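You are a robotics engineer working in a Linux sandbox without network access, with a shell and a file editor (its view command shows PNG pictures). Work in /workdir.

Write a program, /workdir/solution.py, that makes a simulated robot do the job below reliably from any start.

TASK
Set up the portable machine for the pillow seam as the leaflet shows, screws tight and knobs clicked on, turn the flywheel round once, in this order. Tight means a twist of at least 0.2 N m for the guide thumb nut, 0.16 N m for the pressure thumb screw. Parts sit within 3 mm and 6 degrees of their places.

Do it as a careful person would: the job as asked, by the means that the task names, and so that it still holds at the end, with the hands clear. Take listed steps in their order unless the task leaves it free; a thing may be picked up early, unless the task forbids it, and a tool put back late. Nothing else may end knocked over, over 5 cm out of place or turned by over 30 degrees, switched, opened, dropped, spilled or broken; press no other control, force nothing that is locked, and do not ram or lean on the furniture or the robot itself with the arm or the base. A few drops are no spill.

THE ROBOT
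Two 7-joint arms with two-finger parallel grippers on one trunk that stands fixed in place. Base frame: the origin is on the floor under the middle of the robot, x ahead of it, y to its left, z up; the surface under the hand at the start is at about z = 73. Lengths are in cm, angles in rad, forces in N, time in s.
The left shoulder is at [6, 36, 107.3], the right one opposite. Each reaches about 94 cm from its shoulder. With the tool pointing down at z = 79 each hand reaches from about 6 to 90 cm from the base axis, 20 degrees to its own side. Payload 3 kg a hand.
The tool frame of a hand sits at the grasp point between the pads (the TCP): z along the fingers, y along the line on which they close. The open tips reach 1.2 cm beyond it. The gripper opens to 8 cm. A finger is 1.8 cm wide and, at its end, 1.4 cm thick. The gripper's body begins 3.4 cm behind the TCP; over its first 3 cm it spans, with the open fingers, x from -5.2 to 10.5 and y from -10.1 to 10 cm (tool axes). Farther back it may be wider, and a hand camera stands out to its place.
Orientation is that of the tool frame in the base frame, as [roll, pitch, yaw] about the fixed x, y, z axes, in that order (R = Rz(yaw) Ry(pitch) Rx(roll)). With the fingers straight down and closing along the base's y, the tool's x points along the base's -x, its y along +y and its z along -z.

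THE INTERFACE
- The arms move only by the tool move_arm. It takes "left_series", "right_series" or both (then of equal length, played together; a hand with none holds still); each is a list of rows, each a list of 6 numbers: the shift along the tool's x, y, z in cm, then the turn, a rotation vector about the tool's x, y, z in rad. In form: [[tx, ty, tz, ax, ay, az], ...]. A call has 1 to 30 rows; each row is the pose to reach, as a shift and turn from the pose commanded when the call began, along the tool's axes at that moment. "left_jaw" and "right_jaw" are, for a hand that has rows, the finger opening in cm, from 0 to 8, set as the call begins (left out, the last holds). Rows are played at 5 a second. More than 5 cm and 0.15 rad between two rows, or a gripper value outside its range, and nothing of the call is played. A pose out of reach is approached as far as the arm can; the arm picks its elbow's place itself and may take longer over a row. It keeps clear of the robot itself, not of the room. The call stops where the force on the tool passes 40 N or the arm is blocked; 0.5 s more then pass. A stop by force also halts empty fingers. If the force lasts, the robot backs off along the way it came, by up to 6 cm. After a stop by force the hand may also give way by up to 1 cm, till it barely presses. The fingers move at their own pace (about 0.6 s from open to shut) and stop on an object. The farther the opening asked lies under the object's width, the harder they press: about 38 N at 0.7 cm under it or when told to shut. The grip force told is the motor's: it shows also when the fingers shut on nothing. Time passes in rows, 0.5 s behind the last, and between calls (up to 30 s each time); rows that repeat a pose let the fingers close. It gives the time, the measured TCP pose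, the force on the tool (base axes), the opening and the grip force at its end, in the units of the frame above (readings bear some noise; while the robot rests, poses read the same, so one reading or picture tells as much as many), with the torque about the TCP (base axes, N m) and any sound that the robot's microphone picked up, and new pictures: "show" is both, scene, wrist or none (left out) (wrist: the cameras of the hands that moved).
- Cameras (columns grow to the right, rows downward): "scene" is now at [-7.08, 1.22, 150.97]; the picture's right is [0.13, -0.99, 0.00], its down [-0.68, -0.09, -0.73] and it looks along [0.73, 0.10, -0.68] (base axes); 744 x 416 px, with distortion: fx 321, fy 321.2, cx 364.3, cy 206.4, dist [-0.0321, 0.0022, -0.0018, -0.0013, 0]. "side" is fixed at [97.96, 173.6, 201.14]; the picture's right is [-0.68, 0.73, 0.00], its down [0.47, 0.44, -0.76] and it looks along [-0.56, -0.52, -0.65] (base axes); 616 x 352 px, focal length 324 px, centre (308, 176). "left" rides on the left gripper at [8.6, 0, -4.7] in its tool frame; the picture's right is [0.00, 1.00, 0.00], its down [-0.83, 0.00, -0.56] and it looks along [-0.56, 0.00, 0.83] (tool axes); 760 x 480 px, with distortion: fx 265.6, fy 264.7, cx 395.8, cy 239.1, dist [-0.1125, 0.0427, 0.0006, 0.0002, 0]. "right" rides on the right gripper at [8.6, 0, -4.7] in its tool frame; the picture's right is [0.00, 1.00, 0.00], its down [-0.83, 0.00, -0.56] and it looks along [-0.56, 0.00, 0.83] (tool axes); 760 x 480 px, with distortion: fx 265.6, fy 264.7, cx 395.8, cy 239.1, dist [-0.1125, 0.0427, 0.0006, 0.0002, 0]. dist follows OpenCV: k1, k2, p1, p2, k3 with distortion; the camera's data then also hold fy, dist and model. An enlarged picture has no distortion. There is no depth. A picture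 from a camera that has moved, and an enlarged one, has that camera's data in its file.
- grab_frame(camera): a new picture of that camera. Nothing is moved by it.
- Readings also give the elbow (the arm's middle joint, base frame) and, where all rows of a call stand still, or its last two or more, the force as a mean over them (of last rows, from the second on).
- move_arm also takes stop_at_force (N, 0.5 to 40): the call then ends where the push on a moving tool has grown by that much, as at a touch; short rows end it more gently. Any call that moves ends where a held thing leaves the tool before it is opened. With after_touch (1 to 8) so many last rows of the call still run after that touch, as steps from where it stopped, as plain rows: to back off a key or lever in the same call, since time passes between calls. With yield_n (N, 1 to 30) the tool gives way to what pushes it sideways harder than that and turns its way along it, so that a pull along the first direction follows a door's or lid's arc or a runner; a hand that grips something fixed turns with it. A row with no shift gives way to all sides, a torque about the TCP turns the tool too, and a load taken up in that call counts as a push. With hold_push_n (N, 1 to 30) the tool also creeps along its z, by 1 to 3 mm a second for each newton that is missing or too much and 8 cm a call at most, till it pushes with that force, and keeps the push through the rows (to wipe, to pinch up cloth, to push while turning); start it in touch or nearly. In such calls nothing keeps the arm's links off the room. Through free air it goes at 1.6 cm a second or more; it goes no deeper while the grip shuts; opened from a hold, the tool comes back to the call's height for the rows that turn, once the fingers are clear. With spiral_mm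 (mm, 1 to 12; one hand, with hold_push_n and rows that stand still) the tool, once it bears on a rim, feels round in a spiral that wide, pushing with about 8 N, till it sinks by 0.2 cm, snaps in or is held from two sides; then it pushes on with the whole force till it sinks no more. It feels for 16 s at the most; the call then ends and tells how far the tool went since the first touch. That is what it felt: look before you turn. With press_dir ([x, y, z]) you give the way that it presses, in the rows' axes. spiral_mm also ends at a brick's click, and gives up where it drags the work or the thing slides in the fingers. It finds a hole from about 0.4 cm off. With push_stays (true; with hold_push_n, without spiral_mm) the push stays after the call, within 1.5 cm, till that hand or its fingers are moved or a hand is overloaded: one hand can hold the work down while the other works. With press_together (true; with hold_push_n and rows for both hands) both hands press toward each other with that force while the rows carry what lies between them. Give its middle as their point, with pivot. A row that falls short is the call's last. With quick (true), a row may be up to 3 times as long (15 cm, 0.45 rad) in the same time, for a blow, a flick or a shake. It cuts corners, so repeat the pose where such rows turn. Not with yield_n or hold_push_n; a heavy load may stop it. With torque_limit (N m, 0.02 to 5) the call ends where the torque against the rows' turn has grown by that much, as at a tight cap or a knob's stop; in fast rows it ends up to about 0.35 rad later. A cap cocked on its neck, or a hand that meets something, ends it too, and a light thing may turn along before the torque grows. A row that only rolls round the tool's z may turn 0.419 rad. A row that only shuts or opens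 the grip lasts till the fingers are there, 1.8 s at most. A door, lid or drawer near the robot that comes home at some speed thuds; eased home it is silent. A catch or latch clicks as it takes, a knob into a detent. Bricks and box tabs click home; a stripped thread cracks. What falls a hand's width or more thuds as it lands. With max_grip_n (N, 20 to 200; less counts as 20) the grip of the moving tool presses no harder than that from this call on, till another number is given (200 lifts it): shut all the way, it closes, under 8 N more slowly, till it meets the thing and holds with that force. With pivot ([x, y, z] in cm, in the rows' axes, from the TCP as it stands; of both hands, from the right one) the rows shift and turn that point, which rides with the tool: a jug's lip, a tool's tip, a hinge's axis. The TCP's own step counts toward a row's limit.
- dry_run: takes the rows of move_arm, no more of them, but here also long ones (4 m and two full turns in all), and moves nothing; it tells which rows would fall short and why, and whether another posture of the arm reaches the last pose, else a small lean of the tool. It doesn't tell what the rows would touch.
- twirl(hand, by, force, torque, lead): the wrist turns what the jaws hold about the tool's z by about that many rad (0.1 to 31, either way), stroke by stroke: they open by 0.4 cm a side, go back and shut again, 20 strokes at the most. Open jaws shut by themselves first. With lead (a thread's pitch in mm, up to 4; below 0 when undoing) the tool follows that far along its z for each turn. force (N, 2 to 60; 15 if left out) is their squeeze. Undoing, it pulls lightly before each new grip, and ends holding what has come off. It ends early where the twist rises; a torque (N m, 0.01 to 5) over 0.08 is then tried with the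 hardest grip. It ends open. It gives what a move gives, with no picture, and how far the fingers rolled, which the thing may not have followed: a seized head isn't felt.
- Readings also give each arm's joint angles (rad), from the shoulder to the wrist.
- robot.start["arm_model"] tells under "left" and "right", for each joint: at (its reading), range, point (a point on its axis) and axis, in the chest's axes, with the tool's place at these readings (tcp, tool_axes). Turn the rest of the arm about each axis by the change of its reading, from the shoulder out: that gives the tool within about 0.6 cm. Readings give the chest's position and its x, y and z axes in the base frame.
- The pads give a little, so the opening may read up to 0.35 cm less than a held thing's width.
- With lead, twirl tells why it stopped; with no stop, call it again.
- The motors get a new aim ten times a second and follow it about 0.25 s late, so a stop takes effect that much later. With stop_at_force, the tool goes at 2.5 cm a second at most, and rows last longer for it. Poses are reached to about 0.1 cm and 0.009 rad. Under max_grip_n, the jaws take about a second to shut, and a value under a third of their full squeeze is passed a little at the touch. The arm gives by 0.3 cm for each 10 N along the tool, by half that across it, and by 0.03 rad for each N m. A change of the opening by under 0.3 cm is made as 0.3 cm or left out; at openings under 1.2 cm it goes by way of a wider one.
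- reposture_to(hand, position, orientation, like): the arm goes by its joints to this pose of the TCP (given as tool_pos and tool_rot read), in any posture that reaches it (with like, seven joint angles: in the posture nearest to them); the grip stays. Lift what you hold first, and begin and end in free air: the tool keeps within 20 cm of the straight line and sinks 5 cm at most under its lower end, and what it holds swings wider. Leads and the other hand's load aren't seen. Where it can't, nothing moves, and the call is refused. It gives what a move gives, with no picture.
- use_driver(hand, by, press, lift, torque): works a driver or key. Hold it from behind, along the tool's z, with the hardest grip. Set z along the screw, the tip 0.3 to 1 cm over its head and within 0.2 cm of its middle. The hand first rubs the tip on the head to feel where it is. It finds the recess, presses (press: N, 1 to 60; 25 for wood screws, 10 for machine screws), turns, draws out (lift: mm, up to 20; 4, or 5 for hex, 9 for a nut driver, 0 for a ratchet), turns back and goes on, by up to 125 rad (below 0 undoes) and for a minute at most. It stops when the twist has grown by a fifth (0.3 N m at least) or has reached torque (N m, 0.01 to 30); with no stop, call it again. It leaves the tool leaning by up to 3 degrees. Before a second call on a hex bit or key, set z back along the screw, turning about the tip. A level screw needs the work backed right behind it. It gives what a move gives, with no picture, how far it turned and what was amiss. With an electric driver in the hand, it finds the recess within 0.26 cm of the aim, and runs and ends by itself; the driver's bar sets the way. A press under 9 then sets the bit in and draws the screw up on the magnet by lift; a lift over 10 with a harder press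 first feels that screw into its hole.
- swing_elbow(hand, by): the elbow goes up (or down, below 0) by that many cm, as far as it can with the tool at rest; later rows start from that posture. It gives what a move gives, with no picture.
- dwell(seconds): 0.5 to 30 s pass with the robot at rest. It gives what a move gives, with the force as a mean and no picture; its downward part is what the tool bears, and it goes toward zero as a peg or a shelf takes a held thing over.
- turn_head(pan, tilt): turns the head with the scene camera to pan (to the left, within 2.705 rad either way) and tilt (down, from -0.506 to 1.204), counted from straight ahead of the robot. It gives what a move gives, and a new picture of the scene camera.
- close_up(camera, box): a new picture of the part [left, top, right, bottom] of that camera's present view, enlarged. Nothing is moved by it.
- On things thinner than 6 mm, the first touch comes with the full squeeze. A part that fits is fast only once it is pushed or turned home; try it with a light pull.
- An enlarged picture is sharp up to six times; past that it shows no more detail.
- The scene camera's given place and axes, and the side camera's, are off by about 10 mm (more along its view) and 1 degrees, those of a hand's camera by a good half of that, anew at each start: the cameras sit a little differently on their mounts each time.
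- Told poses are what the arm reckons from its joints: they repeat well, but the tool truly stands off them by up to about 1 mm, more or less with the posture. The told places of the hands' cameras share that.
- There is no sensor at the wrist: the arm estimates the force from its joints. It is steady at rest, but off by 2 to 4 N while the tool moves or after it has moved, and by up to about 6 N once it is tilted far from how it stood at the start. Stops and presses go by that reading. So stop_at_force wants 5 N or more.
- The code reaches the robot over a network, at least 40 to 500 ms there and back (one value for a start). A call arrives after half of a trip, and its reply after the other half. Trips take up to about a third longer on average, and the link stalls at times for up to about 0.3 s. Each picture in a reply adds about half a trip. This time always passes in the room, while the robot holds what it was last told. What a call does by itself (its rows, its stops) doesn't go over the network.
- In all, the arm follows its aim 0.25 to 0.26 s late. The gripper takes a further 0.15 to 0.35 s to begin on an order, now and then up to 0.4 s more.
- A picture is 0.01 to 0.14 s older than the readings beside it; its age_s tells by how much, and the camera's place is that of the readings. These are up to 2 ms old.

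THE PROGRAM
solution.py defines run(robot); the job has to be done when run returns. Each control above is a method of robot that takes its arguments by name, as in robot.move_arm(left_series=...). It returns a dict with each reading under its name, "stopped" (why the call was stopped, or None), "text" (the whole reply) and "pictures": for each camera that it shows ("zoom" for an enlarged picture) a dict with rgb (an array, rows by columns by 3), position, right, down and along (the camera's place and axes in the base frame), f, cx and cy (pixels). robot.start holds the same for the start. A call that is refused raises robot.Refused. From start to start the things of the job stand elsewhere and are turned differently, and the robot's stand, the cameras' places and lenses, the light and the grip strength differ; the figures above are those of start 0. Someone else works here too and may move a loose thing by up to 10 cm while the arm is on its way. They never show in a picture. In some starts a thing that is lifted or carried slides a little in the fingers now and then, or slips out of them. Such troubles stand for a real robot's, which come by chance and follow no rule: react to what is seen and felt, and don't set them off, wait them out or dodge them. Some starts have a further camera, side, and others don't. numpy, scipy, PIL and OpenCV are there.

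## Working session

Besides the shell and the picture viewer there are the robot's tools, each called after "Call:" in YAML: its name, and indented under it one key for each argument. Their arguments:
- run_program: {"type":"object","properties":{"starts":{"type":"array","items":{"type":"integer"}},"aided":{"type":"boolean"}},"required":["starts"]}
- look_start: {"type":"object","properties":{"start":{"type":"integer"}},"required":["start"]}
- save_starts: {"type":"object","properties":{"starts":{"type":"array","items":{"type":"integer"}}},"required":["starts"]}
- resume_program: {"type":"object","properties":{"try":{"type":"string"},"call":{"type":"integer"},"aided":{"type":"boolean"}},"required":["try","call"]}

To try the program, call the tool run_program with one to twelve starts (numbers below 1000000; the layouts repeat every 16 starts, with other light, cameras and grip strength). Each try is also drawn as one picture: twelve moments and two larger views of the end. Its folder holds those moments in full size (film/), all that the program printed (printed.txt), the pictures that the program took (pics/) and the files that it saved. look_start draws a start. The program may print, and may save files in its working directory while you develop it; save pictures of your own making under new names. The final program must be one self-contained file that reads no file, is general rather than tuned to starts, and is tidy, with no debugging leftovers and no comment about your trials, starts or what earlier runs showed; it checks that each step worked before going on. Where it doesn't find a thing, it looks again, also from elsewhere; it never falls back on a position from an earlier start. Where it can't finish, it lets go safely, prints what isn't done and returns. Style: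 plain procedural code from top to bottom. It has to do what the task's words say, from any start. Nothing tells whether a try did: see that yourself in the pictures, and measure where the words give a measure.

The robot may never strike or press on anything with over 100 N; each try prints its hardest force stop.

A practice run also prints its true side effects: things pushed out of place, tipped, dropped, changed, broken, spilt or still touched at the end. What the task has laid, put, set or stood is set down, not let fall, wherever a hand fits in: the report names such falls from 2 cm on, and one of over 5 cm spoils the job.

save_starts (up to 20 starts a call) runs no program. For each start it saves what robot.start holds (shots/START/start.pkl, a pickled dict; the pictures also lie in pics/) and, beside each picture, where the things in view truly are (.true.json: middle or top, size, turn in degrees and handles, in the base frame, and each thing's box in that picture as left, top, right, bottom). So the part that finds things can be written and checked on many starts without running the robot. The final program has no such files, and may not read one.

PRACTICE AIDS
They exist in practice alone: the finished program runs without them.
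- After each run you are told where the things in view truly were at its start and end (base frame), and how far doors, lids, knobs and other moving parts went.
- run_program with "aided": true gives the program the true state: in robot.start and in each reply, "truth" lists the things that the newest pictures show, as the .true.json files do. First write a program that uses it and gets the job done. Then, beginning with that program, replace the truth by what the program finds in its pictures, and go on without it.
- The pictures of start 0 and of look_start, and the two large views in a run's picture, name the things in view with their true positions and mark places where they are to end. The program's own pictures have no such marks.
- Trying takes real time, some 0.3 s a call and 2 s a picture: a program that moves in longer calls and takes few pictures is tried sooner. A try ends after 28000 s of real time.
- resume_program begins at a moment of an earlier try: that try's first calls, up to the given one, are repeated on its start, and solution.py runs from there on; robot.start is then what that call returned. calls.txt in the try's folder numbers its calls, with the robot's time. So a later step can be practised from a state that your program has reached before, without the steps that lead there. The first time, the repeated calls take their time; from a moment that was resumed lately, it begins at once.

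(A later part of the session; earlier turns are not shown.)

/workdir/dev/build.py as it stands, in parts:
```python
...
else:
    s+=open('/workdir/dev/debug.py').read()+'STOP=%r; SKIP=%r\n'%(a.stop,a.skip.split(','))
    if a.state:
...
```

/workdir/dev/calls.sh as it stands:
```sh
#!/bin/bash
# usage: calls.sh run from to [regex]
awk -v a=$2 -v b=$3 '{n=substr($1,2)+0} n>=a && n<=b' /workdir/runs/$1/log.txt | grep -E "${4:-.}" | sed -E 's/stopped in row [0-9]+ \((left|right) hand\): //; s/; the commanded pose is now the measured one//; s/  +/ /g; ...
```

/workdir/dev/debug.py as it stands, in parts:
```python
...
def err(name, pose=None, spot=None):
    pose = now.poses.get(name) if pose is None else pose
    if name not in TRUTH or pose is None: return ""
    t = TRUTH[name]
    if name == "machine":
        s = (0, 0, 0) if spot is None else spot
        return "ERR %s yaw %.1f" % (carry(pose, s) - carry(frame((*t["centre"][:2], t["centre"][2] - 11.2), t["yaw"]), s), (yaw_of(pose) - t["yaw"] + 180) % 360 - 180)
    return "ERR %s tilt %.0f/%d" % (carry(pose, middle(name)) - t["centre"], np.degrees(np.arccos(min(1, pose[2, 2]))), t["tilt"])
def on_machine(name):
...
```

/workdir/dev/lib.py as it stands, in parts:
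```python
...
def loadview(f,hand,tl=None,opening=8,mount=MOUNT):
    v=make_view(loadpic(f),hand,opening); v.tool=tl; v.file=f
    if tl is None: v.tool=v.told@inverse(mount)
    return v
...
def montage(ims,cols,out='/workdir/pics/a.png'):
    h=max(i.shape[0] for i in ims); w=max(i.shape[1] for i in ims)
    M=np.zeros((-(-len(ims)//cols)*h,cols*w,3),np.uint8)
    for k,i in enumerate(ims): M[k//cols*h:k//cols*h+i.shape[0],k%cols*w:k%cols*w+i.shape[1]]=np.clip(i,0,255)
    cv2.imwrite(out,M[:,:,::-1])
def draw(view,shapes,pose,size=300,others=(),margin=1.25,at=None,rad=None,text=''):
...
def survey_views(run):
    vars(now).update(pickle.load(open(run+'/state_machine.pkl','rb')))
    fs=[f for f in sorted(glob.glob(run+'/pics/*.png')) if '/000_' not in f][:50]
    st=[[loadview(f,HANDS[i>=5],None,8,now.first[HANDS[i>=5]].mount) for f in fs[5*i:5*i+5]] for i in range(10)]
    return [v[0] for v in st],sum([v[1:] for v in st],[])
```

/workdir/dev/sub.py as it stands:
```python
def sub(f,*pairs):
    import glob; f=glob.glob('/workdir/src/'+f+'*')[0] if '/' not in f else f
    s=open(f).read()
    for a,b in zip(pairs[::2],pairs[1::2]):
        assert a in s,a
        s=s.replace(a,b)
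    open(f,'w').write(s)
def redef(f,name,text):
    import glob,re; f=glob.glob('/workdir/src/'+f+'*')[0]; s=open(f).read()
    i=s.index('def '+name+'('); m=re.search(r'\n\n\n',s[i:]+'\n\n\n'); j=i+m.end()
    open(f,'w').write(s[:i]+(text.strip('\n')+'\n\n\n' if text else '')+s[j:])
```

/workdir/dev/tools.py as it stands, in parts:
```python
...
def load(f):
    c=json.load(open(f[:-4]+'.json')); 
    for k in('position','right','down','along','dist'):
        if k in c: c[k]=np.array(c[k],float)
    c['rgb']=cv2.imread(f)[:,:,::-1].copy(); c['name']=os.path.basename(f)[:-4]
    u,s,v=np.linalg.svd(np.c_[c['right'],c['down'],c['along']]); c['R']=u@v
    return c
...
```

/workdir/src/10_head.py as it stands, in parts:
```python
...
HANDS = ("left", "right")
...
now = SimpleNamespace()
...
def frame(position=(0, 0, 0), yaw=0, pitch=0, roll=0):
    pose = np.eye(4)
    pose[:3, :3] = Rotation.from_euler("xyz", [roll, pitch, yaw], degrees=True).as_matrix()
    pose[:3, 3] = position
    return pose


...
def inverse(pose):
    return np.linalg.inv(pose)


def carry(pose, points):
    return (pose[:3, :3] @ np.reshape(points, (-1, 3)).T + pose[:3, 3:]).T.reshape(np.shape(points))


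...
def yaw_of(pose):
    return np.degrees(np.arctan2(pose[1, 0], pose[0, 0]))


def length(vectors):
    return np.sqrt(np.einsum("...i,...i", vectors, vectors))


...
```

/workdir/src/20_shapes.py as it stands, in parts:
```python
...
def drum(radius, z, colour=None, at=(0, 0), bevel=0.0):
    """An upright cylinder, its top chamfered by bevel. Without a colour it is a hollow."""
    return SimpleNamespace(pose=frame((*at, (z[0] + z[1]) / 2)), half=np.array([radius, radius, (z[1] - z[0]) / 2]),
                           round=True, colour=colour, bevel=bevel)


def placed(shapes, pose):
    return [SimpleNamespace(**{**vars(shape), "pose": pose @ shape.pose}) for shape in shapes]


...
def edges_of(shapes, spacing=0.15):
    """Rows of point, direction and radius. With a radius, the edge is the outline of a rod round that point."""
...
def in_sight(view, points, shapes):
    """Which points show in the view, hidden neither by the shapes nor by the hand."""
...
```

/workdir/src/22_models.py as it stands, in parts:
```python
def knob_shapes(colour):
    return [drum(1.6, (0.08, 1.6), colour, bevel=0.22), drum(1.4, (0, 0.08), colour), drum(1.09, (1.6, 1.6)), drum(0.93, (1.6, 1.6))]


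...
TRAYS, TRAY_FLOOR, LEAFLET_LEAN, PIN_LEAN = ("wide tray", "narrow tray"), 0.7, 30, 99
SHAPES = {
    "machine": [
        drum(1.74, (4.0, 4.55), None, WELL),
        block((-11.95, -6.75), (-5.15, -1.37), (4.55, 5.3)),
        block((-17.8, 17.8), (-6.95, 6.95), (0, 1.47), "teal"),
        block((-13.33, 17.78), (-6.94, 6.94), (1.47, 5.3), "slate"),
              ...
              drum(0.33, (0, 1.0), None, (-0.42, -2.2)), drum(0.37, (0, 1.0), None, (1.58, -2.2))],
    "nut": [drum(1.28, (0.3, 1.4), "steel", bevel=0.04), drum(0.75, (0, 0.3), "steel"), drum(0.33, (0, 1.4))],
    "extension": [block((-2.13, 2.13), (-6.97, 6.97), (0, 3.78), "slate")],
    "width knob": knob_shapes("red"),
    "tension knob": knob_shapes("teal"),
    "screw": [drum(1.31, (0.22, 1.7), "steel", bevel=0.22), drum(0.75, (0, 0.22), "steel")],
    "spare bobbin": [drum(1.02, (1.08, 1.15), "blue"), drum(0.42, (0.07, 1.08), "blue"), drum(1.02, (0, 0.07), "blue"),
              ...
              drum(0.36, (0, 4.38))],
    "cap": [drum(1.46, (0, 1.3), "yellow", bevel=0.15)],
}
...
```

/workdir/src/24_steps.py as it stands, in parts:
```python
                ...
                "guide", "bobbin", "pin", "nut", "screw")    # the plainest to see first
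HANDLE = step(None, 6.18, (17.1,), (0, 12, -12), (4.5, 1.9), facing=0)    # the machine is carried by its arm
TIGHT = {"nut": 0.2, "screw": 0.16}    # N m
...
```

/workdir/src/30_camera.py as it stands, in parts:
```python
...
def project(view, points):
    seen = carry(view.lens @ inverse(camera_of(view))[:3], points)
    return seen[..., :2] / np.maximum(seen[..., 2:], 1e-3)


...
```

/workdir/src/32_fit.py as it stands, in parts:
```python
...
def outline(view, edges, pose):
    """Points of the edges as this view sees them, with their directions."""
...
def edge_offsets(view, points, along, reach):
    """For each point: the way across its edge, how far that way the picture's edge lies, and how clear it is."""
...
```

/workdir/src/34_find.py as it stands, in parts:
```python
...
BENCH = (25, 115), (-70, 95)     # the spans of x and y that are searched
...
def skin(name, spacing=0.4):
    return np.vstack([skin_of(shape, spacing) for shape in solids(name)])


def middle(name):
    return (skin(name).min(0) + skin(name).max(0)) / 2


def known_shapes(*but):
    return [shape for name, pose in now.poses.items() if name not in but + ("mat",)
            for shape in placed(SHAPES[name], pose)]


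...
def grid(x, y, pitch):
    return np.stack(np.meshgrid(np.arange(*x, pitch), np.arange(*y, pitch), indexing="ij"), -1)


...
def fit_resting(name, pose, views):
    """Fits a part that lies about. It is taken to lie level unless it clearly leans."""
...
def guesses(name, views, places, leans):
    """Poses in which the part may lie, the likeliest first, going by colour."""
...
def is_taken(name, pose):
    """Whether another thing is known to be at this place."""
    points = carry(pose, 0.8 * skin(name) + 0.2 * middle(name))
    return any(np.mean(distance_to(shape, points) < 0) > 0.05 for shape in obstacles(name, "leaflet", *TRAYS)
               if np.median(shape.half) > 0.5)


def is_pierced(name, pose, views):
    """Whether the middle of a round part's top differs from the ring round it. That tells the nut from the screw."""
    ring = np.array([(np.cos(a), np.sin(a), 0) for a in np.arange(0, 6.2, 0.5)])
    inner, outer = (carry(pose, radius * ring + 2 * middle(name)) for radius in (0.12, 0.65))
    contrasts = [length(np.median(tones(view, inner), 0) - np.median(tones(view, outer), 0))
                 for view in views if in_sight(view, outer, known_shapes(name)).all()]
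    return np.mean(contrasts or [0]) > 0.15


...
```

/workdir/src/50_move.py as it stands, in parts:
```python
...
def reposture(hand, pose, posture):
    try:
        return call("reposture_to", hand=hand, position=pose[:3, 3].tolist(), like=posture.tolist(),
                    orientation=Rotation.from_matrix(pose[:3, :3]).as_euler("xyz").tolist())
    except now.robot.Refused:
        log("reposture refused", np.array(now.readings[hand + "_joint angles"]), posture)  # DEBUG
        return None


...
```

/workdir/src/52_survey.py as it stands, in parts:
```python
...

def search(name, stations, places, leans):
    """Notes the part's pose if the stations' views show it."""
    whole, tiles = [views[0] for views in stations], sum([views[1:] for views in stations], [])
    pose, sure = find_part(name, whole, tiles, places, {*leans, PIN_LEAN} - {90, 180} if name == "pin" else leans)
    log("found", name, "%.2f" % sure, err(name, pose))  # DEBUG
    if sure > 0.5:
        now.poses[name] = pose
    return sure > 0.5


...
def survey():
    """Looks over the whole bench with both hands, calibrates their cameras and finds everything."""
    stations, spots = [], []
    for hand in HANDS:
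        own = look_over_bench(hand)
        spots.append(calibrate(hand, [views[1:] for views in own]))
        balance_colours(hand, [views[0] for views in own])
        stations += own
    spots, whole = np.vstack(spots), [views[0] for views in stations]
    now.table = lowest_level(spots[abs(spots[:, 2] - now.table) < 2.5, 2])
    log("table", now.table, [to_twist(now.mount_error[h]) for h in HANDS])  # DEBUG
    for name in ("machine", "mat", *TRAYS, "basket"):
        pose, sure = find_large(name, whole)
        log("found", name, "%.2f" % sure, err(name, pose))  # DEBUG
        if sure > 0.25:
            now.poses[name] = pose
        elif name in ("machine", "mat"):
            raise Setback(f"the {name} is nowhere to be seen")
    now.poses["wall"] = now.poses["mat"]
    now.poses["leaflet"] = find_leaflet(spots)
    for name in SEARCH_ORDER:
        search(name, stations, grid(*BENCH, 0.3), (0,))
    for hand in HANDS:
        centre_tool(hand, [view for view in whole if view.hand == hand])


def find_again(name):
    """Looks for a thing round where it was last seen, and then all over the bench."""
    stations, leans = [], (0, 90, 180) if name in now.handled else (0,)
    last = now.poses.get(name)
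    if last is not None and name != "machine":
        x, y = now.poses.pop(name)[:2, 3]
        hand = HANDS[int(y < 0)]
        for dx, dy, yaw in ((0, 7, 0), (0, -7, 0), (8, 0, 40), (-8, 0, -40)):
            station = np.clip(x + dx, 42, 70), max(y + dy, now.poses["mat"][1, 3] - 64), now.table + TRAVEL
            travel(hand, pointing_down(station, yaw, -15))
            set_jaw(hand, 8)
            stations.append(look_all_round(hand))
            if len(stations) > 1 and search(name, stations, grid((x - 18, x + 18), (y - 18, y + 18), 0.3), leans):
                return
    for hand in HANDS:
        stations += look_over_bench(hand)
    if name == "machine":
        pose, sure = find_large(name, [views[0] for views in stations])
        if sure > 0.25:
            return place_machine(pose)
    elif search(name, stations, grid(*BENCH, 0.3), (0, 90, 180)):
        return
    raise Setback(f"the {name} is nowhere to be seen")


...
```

```bash
cd /workdir; W=135 dev/calls.sh 031_start96 0 999 "=====|plan|SETBACK|!!|refused|route|both|found|LOOK|lowered|stopped|offered" | awk '!/offered/ || (++n%3==0)'
```

```text
[91 114s] ===== flip tension knob
[91 114s] plan over tension knob r(65,-2) y0 t20 m7.6 r(48,5) y-90 t-80 m7.8 l(48,7) y-0 t0 m7.9
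[106 145s] route (array([8.59, 23.04]), 20)
[116 163s] offered 0.62 [-0.02 0.15 0.03] ERR [0.03 -0.03 0.02] tilt 82/100
[118 168s] both [-1.1, -1.3, 0.0] [-0.3, 2.7, 2.3]
[123 181s] route (array([23.15, 8.87]), 14)
[128 190s] stopped row 7 (left hand): the force on the tool changed [-1.1, 0.9, 0.9] short by [-0.02 0.03 -0.28]
[128 190s] lowered [-0.08 -0.04 0.13] [-1.1, 0.9, 0.9] ERR [-0.08 -0.14 0.18] tilt 0/175
[129 192s] LOOK tension knob ERR [-0.1 -0.2 0.15] tilt 180/180
[146 206s] found tension knob 0.55 ERR [0.11 -0.27 0.35] tilt 142/180
[146 206s] ===== flipped tension knob
[146 206s] ===== flip screw
[146 206s] plan over screw r(83,-22) y15 t10 m7.9 r(48,5) y-90 t-85 m7.8 l(48,7) y-0 t0 m7.9
[161 244s] route (array([8.64, 21.52]), 21)
[171 263s] offered 0.63 [-0.01 0.3 -0.15] ERR [0.08 0.04 0.13] tilt 85/95
[173 268s] both [-1.5, 0.2, 0.8] [0.4, 2.5, 0.7]
[178 281s] route (array([21.61, 8.94]), 15)
[183 291s] lowered [0. -0.03 0.04] [-1.2, 1.7, 6.2] ERR [0.1 -0.23 0.14] tilt 0/180
[184 292s] LOOK screw ERR [0.1 -0.2 0.1] tilt 180/180
[201 305s] found screw 0.69 ERR [0.13 -0.16 -0.08] tilt 180/180
[201 305s] ===== flipped screw
[201 305s] ===== flip cap
[201 305s] plan over cap r(52,-15) y60 t-0 m7.8 r(48,5) y-90 t-90 m7.7 l(48,6) y-10 t10 m7.8
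[209 333s] SETBACK the cap is not where it was
[225 343s] found cap 0.84 ERR [0.01 -0.04 0.22] tilt 0/0
[225 343s] plan over cap r(57,-14) y30 t-0 m7.9 r(48,5) y-90 t-90 m7.7 l(48,6) y-10 t10 m7.8
[238 367s] route (array([8.42, 20.]), 22)
[248 387s] offered 0.97 [0.03 0.03 0.07] ERR [0.12 -0.17 0.08] tilt 90/90
[250 392s] both [1.1, 0.2, -1.3] [0.3, 2.3, 1.7]
[255 405s] route (array([19.96, 8.5]), 15)
[260 415s] lowered [-0.12 -0.04 -0.12] [-1.2, -1.7, -1.4] ERR [0.08 -0.24 -0.02] tilt 0/180
[261 417s] LOOK cap ERR [0.2 -0.2 0.1] tilt 180/180
[278 430s] found cap 0.90 ERR [0.12 -0.22 -0.05] tilt 180/180
[278 430s] ===== flipped cap
[278 430s] ===== flip case
[278 430s] plan over case l(52,43) y45 t0 m7.2 l(48,5) y-97 t97 m7.8 r(48,4) y-90 t-90 m7.7
[292 459s] route (array([8.44, 20.]), 16)
[302 477s] offered 0.92 [-0.01 -0.02 -0.24] ERR [-3.9 -38.7 18.53] tilt 89/0
[304 482s] both [2.3, 1.6, -1.5] [-2.9, 1.3, 2.1]
[309 495s] route (array([19.97, 8.5]), 22)
[314 506s] lowered [-0.05 -0.04 -0.08] [0.5, 2.2, 1.2] ERR [6.15 -43.04 -0.66] tilt 0/0
[315 508s] LOOK case ERR [6.2 -43. -0.58] tilt 180/0
[332 521s] found case 0.90 ERR [6.11 -43.18 -0.6] tilt 180/0
[332 521s] ===== flipped case
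[332 521s] ===== flip extension
[332 521s] plan over extension l(66,54) y-0 t10 m8.2 l(48,4) y90 t-85 m7.8 r(48,2) y90 t85 m7.5
[344 549s] route (array([9.69, 24.31]), 19)
[354 569s] offered 0.96 [-0.26 -0.13 -0.06] ERR [-21.42 -51.05 17.74] tilt 85/0
[356 574s] both [2.4, -0.3, -0.4] [-0.3, 3.4, 2.3]
[361 586s] route (array([18.93, 9.78]), 19)
[366 598s] lowered [0.01 -0.05 0.03] [0.9, 1.8, 3.4] ERR [-11.18 -93.05 -0.53] tilt 0/0
[367 599s] LOOK extension ERR [-11.2 -93. -0.56] tilt 180/0
[384 612s] found extension 0.88 ERR [-11.13 -93.14 -0.5] tilt 0/0
[384 612s] ===== flipped extension
[384 612s] ===== flip cover
[384 612s] SETBACK no hand can turn the cover over
[401 627s] found cover 0.91 ERR [0.04 -0.17 -0.06] tilt 0/0
[401 627s] SETBACK no hand can turn the cover over
[417 639s] found cover 0.88 ERR [0.06 -0.18 -0.06] tilt 0/0
[417 639s] LOOK cover ERR [0.06 -0.18 -0.06] tilt 0/0
[433 649s] found cover 0.91 ERR [0.05 -0.18 -0.08] tilt 0/0
[433 649s] ===== flipped cover
[433 649s] ===== flip nut
[433 649s] plan over nut l(46,42) y-3 t-5 m5.7 l(48,5) y-90 t75 m7.8 r(48,3) y-73 t-82 m7.9
[447 672s] route (array([8.94, 22.24]), 15)
[457 689s] offered 0.84 [0.03 -0.06 -0.14] ERR [1.76 -38.25 19.05] tilt 83/27
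[459 694s] both [-0.6, -1.1, -2.1] [-0.2, 3.3, 2.2]
[464 706s] route (array([22.29, 8.69]), 19)
[469 717s] lowered [0.03 -0.03 0.08] [-2.9, 1.7, 4.6] ERR [2.63 -39.53 -0.08] tilt 0/27
[470 719s] LOOK nut ERR [2.6 -39.5 -0.15] tilt 180/27
[488 738s] found nut 0.83 ERR [2.78 -39.72 -0.56] tilt 0/27
[488 738s] ===== flipped nut
[488 738s] ===== flip plate
[488 738s] plan over plate l(59,43) y-0 t0 m6.3 l(48,6) y-90 t90 m7.5 r(48,4) y-90 t-90 m7.8
[500 764s] route (array([8.28, 17.3]), 19)
[510 782s] offered 0.93 [0.09 -0.05 -0.12] ERR [-13.19 -38.81 18.25] tilt 90/0
[512 788s] both [0.6, -1.6, 0.0] [0.1, 2.7, 2.8]
[517 801s] route (array([22.76, 8.35]), 19)
[522 813s] lowered [0.06 -0.02 -0.06] [-0.4, 1.0, 3.6] ERR [11.76 -79.52 -1.36] tilt 0/0
[523 815s] LOOK plate ERR [11.7 -79.5 -1.3] tilt nan/0
[540 829s] found plate 0.81 ERR [11.67 -79.65 -1.37] tilt 0/0
[540 829s] ===== flipped plate
```

View /workdir/runs/031_start96/film.png

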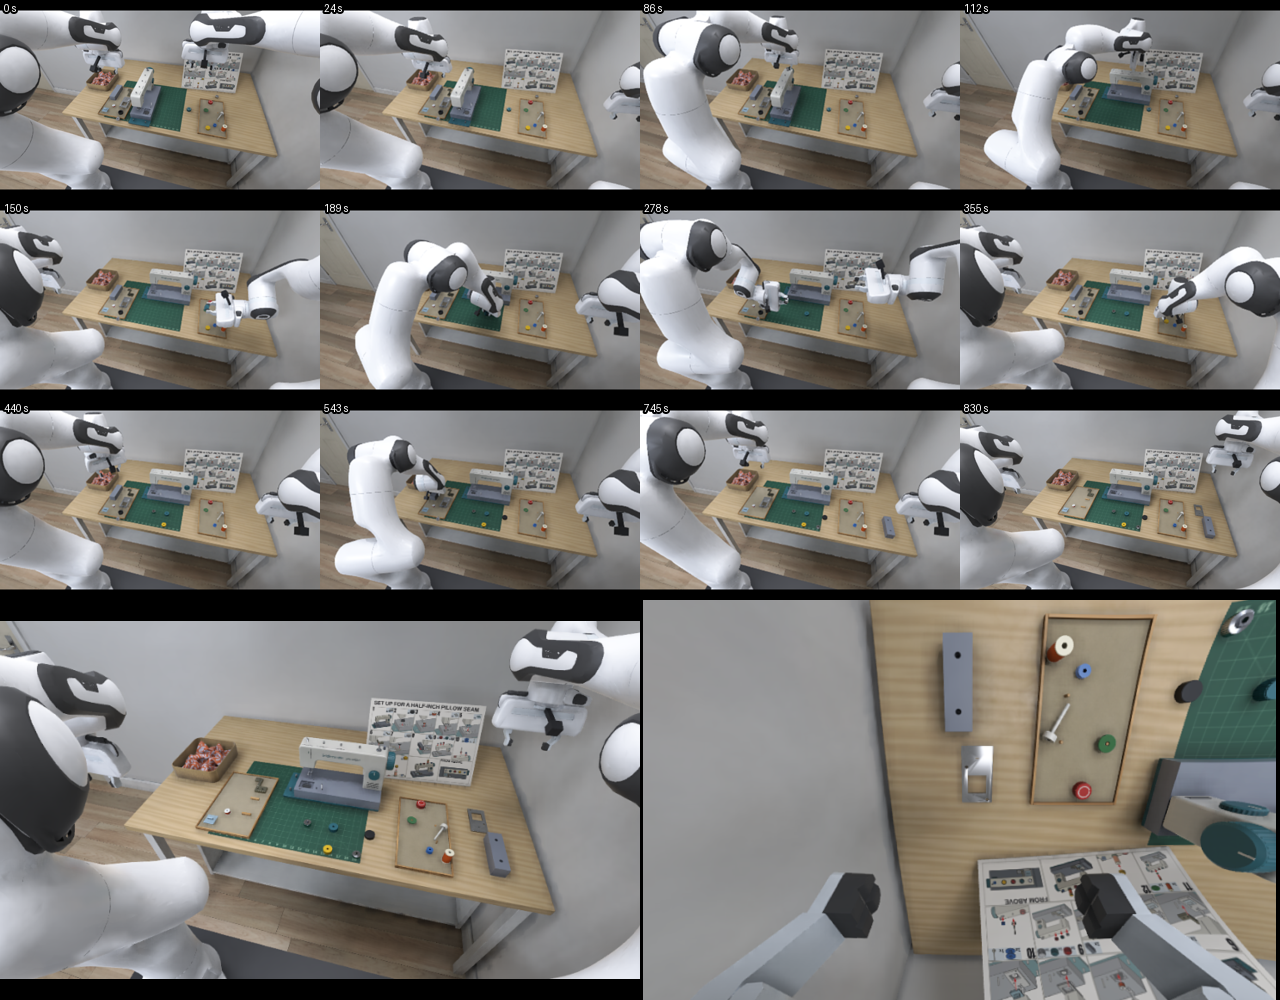

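```bash
cd /workdir && ls runs/031_start96/pics | sed -n '1,60p' | grep png | tr '\n' ' '; cat >> dev/lib.py <<'EOF'
def run_stations(run):
    """all look_all_round stations of a run, in order"""
    fs=[f for f in sorted(glob.glob(run+'/pics/*.png'),key=lambda f:int(os.path.basename(f).split('_')[0])) if '/000_' not in f]; S=[]
    for i,f in enumerate(fs):
        h=f[:-4].split('_')[-1]
        if h in HANDS and len(fs[i+1:i+5])==4 and all('zoom' in g for g in fs[i+1:i+5]):
            V=[loadview(g,h,None,8,now.first[h].mount) for g in fs[i:i+5]]
            if length(V[0].told[:3,3]-V[4].told[:3,3])<.3: S.append(V)
    return S
def state(f):
    vars(now).update(pickle.load(open(f,'rb'))); now.poses['wall']=now.poses['mat']
def log(*a): print(*a)
def err(*a): return ''
def keep(*a): pass
EOF
cat > /tmp/t.py <<'EOF'
exec(open('/workdir/dev/lib.py').read())
state('runs/031_start96/state_flippedplate.pkl'); S=run_stations('runs/031_start96'); print(len(S))
ims=[]
for n,i in (('tension knob',0),('screw',2),('cap',6),('case',8),('extension',10),('nut',18),('plate',20)):
    P=now.poses[n]; c=carry(P,middle(n))
    for st in S[i:i+2]:
        v=max(st[1:],key=lambda v:-abs(project(v,c)/v.image.shape[1::-1]-.5).max())
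        ims.append(draw(v,[drum(.01,(0,.01),'red')],P,280,at=c,rad=length(skin(n)-middle(n)).max()*1.3,text=n))
montage(ims,5)
EOF
python3 /tmp/t.py
```

```text
106_left.png 111_zoom.png 114_zoom.png 116_zoom.png 124_zoom.png 132_zoom.png 134_zoom.png 136_zoom.png 148_zoom.png 158_left.png 159_zoom.png 160_zoom.png 161_zoom.png 162_zoom.png 166_left.png 167_zoom.png 168_zoom.png 169_zoom.png 170_zoom.png 175_zoom.png 177_zoom.png 180_zoom.png 187_zoom.png 194_zoom.png 196_zoom.png 199_zoom.png 210_zoom.png 219_left.png 220_zoom.png 221_zoom.png 22
```

View /workdir/pics/a.png

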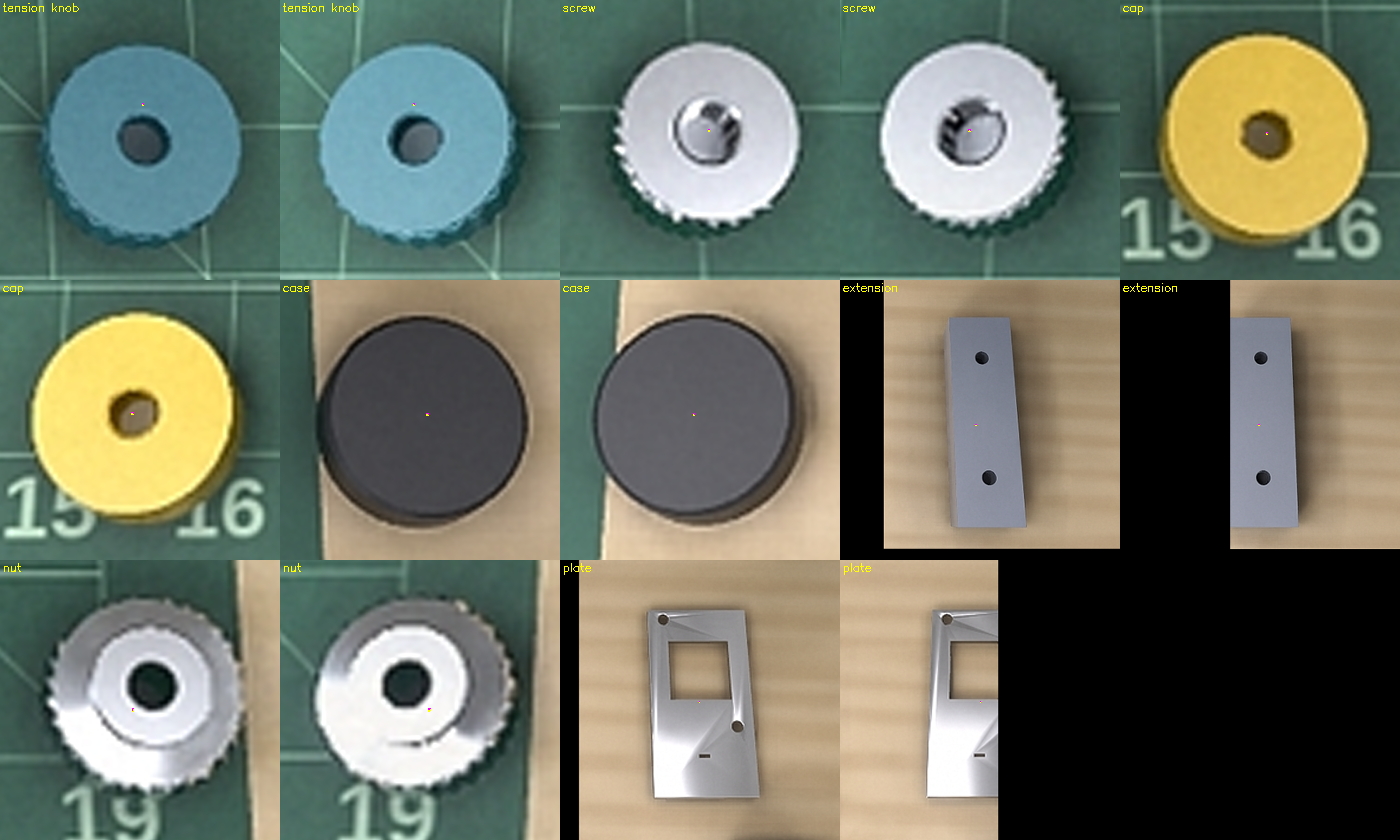

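```bash
cd /workdir && cat > /tmp/e4.py <<'EOF'
exec(open('dev/sub.py').read())
sub('22','''drum(1.4, (0, 0.08), colour), drum(1.09, (1.6, 1.6)), drum(0.93, (1.6, 1.6))]''','''drum(1.45, (0, 0.08), colour),
            drum(1.09, (1.6, 1.6)), drum(0.93, (1.6, 1.6)), drum(0.38, (0, 0.9))]''',
'''drum(0.75, (0, 0.3), "steel"), drum(0.33, (0, 1.4))]''','''drum(0.75, (0, 0.3), "steel"), drum(0.33, (0, 1.4)), drum(0.75, (0, 0))]''',
'''(0, 3.78), "slate")]''','''(0, 3.78), "slate"),
                  drum(0.42, (0, 1.7), None, (0, -4.0)), drum(0.42, (0, 1.7), None, (0, 4.0))]''',
'''[drum(1.31, (0.22, 1.7), "steel", bevel=0.22), drum(0.75, (0, 0.22), "steel")]''','''[drum(1.31, (0.15, 1.7), "steel", bevel=0.22), drum(1.18, (0, 0.15), "steel"), drum(0.43, (0, 1.3))]''',
'''"yellow", bevel=0.15)]''','''"yellow", bevel=0.15), drum(0.36, (0, 1.0))]''')
sub('24','HANDLE =','REVERSIBLE = ("bobbin", "spare bobbin", "felt", "spool")    # either end may be up\nHANDLE =')
redef('34','find_part','''
def hollows_seen(name, pose, views):
    """How many more points on the rims of a part's hollows the views show than they lack."""
    edges, balance = edges_of([shape for shape in SHAPES[name] if not shape.colour]), 0
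    for view in views:
        points, along = outline(view, edges, pose)
        seen = in_sight(view, points, placed(SHAPES[name], pose) + known_shapes(name))
        if seen.any():
            _, offset, clearness, pixel = edge_offsets(view, points[seen], along[seen], 0.1)
            balance += np.sum(clearness * (abs(offset) < 0.04 + pixel) - 0.45)
    return balance


def right_way_up(name, found, views):
    """Of a fit and the fit of the part turned over, the one that the part's hollows speak for."""
    over = fit_resting(name, found[0] @ frame(2 * middle(name), pitch=180), views)
    if name in REVERSIBLE:
        return over if found[0][2, 2] < -0.5 else found
    pose = max(found[0], over[0], key=lambda pose: hollows_seen(name, pose, views))
    return pose, max(found[1], over[1])


def leans_of(name, fallen):
    """The leans at which a part may lie."""
    if name == "pin":
        return 0, PIN_LEAN
    on_side = (90,) * (name not in ("plate", "cover", "guide", "felt"))
    return (0, *on_side, *(180,) * (name not in REVERSIBLE)) if fallen else (0,)


def find_part(name, rough_views, views, places, fallen):
    """Searches the places for a part, which may have fallen over. Returns its pose and how sure that is."""
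    best = None, 0
    for guess in guesses(name, rough_views, places, leans_of(name, fallen)):
        near = [view for view in views if in_sight(view, carry(guess, [middle(name)]), [])[0]]
        fits = [fit_resting(name, guess, near)]
        if max(0.3, best[1] - 0.2) < fits[0][1] < 0.7:
            top = frame(carry(fits[0][0], middle(name)) + middle(name))
            fits += [fit_resting(name, top @ frame(pitch=pitch, roll=roll) @ inverse(top) @ fits[0][0], near)
                     for pitch, roll in ((0, 0), (22, 0), (-22, 0), (0, 22), (0, -22))]
        pose, sure = max(fits, key=lambda entry: entry[1])
        if fallen and sure > 0.4 and name not in ("pin", "guide", "cover"):
            pose, sure = right_way_up(name, (pose, sure), near)
        if name in ("nut", "screw") and abs(pose[2, 2]) > 0.5 and is_pierced(name, pose, near) != (name == "nut" or pose[2, 2] < 0):
            sure /= 3
        if sure > best[1] and not is_taken(name, pose):
            best = pose, sure
        if best[1] > (0.9 if fallen else 0.8):
            break
    return best
''')
sub('34','radius * ring + 2 * middle(name))','radius * ring + 2 * middle(name) * (pose[2, 2] > 0))',"middle of a round part's top differs","middle of a round part's upper face differs")
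sub('52','places, leans):','places, fallen):','''{*leans, PIN_LEAN} - {90, 180} if name == "pin" else leans)''','fallen)','grid(*BENCH, 0.3), (0,))','grid(*BENCH, 0.3), False)',
'''    stations, leans = [], (0, 90, 180) if name in now.handled else (0,)
    last = now.poses.get(name)''','''    stations, last = [], now.poses.get(name)''','0.3), leans):','0.3), name in now.handled):','0.3), (0, 90, 180)):','0.3), True):')
sub('10','''def length(''','''def angles_of(pose):
    """Roll, pitch and yaw in rad."""
    yaw = yaw_of(pose)
    rest = frame(yaw=-yaw) @ pose
    return np.array([np.arctan2(-rest[1, 2], rest[1, 1]), np.arctan2(-rest[2, 0], rest[0, 0]), np.radians(yaw)])


def length(''')
sub('50','''Rotation.from_matrix(pose[:3, :3]).as_euler("xyz").tolist()''','angles_of(pose).tolist()')
sub('dev/debug.py','np.arccos(min(1, pose[2, 2]))','np.arccos(np.clip(pose[2, 2], -1, 1))')
EOF
python3 /tmp/e4.py; cat > dev/t_over.py <<'EOF'
exec(open('/workdir/dev/lib.py').read())
P=frame((0,0,0),33,-90,71); r=np.degrees(angles_of(P)); print(abs(frame((0,0,0),r[2],r[1],r[0])-P).max())
state('runs/031_start96/state_flippedplate.pkl'); S=run_stations('runs/031_start96'); ims=[]
for n,i in (('tension knob',0),('screw',2),('cap',6),('case',8),('extension',10),('nut',18),('plate',20)):
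    x,y=now.poses.pop(n)[:2,3]; t=time.time(); st=S[i:i+2]; tiles=sum([v[1:] for v in st],[])
    P,s=find_part(n,[v[0] for v in st],tiles,grid((x-18,x+18),(y-18,y+18),.3),True); now.poses[n]=P; c=carry(P,middle(n))
    O=fit_resting(n,P@frame(2*middle(n),pitch=180),tiles)
    print(n,'%.2f up %.2f'%(s,P[2,2]),c,'ev %.0f vs %.0f (%.2f)'%(hollows_seen(n,P,tiles),hollows_seen(n,O[0],tiles),O[1]),'%.0fs'%(time.time()-t))
    v=max(tiles,key=lambda v:-abs(project(v,c)/v.image.shape[1::-1]-.5).max()); ims.append(draw(v,SHAPES[n],P,280,text=n))
for run in ('029_start97','029_start100','029_start105'):
    w,tiles=survey_views('runs/'+run); out=[]
    for n in ('tension knob','width knob','screw','cap','case','extension','nut','plate'):
        P=now.poses[n]; c=carry(P,middle(n)); V=sorted([v for v in tiles if in_sight(v,c[None],known_shapes(n))[0]],key=lambda v:length(v.told[:3,3]-c))[:3]
        P=fit_resting(n,P,V)[0]; O=fit_resting(n,P@frame(2*middle(n),pitch=180),V); out.append('%s %.0f/%.0f'%(n,hollows_seen(n,P,V),hollows_seen(n,O[0],V)))
    print(run,out)
montage(ims,4)
EOF
python3 dev/t_over.py
```

```text
0.0
tension knob 0.68 up -1.00 [58.089 11.922 74.111] ev 20 vs -91 (0.35) 6s
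screw 0.83 up -1.00 [57.988 21.033 73.853] ev 27 vs 0 (0.69) 8s
cap 0.91 up -1.00 [48.921 11.977 73.642] ev 21 vs 0 (0.67) 4s
case 0.91 up -1.00 [57.905 -0.18  73.786] ev 0 vs -141 (0.34) 2s
extension 0.88 up -1.00 [ 58.067 -39.14   75.1  ] ev 60 vs 0 (0.90) 9s
nut 0.92 up -1.00 [49.218  2.766 73.7  ] ev 68 vs 4 (0.81) 5s
plate 0.88 up -1.00 [ 72.97  -36.155  73.333] ev 296 vs 213 (0.87) 18s
029_start97 ['tension knob 232/-23', 'width knob 268/-23', 'screw 0/-16', 'cap 0/-28', 'case 195/0', 'extension 0/-46', 'nut 33/-1', 'plate 379/305']
029_start100 ['tension knob 220/-21', 'width knob 223/-23', 'screw 0/-29', 'cap 0/-29', 'case 138/0', 'extension 0/-50', 'nut 33/12', 'plate 256/205']
029_start105 ['tension knob 269/-30', 'width knob 269/-17', 'screw 0/-22', 'cap 0/-25', 'case 192/0', 'extension 0/-42', 'nut 24/-5', 'plate 340/265']
```

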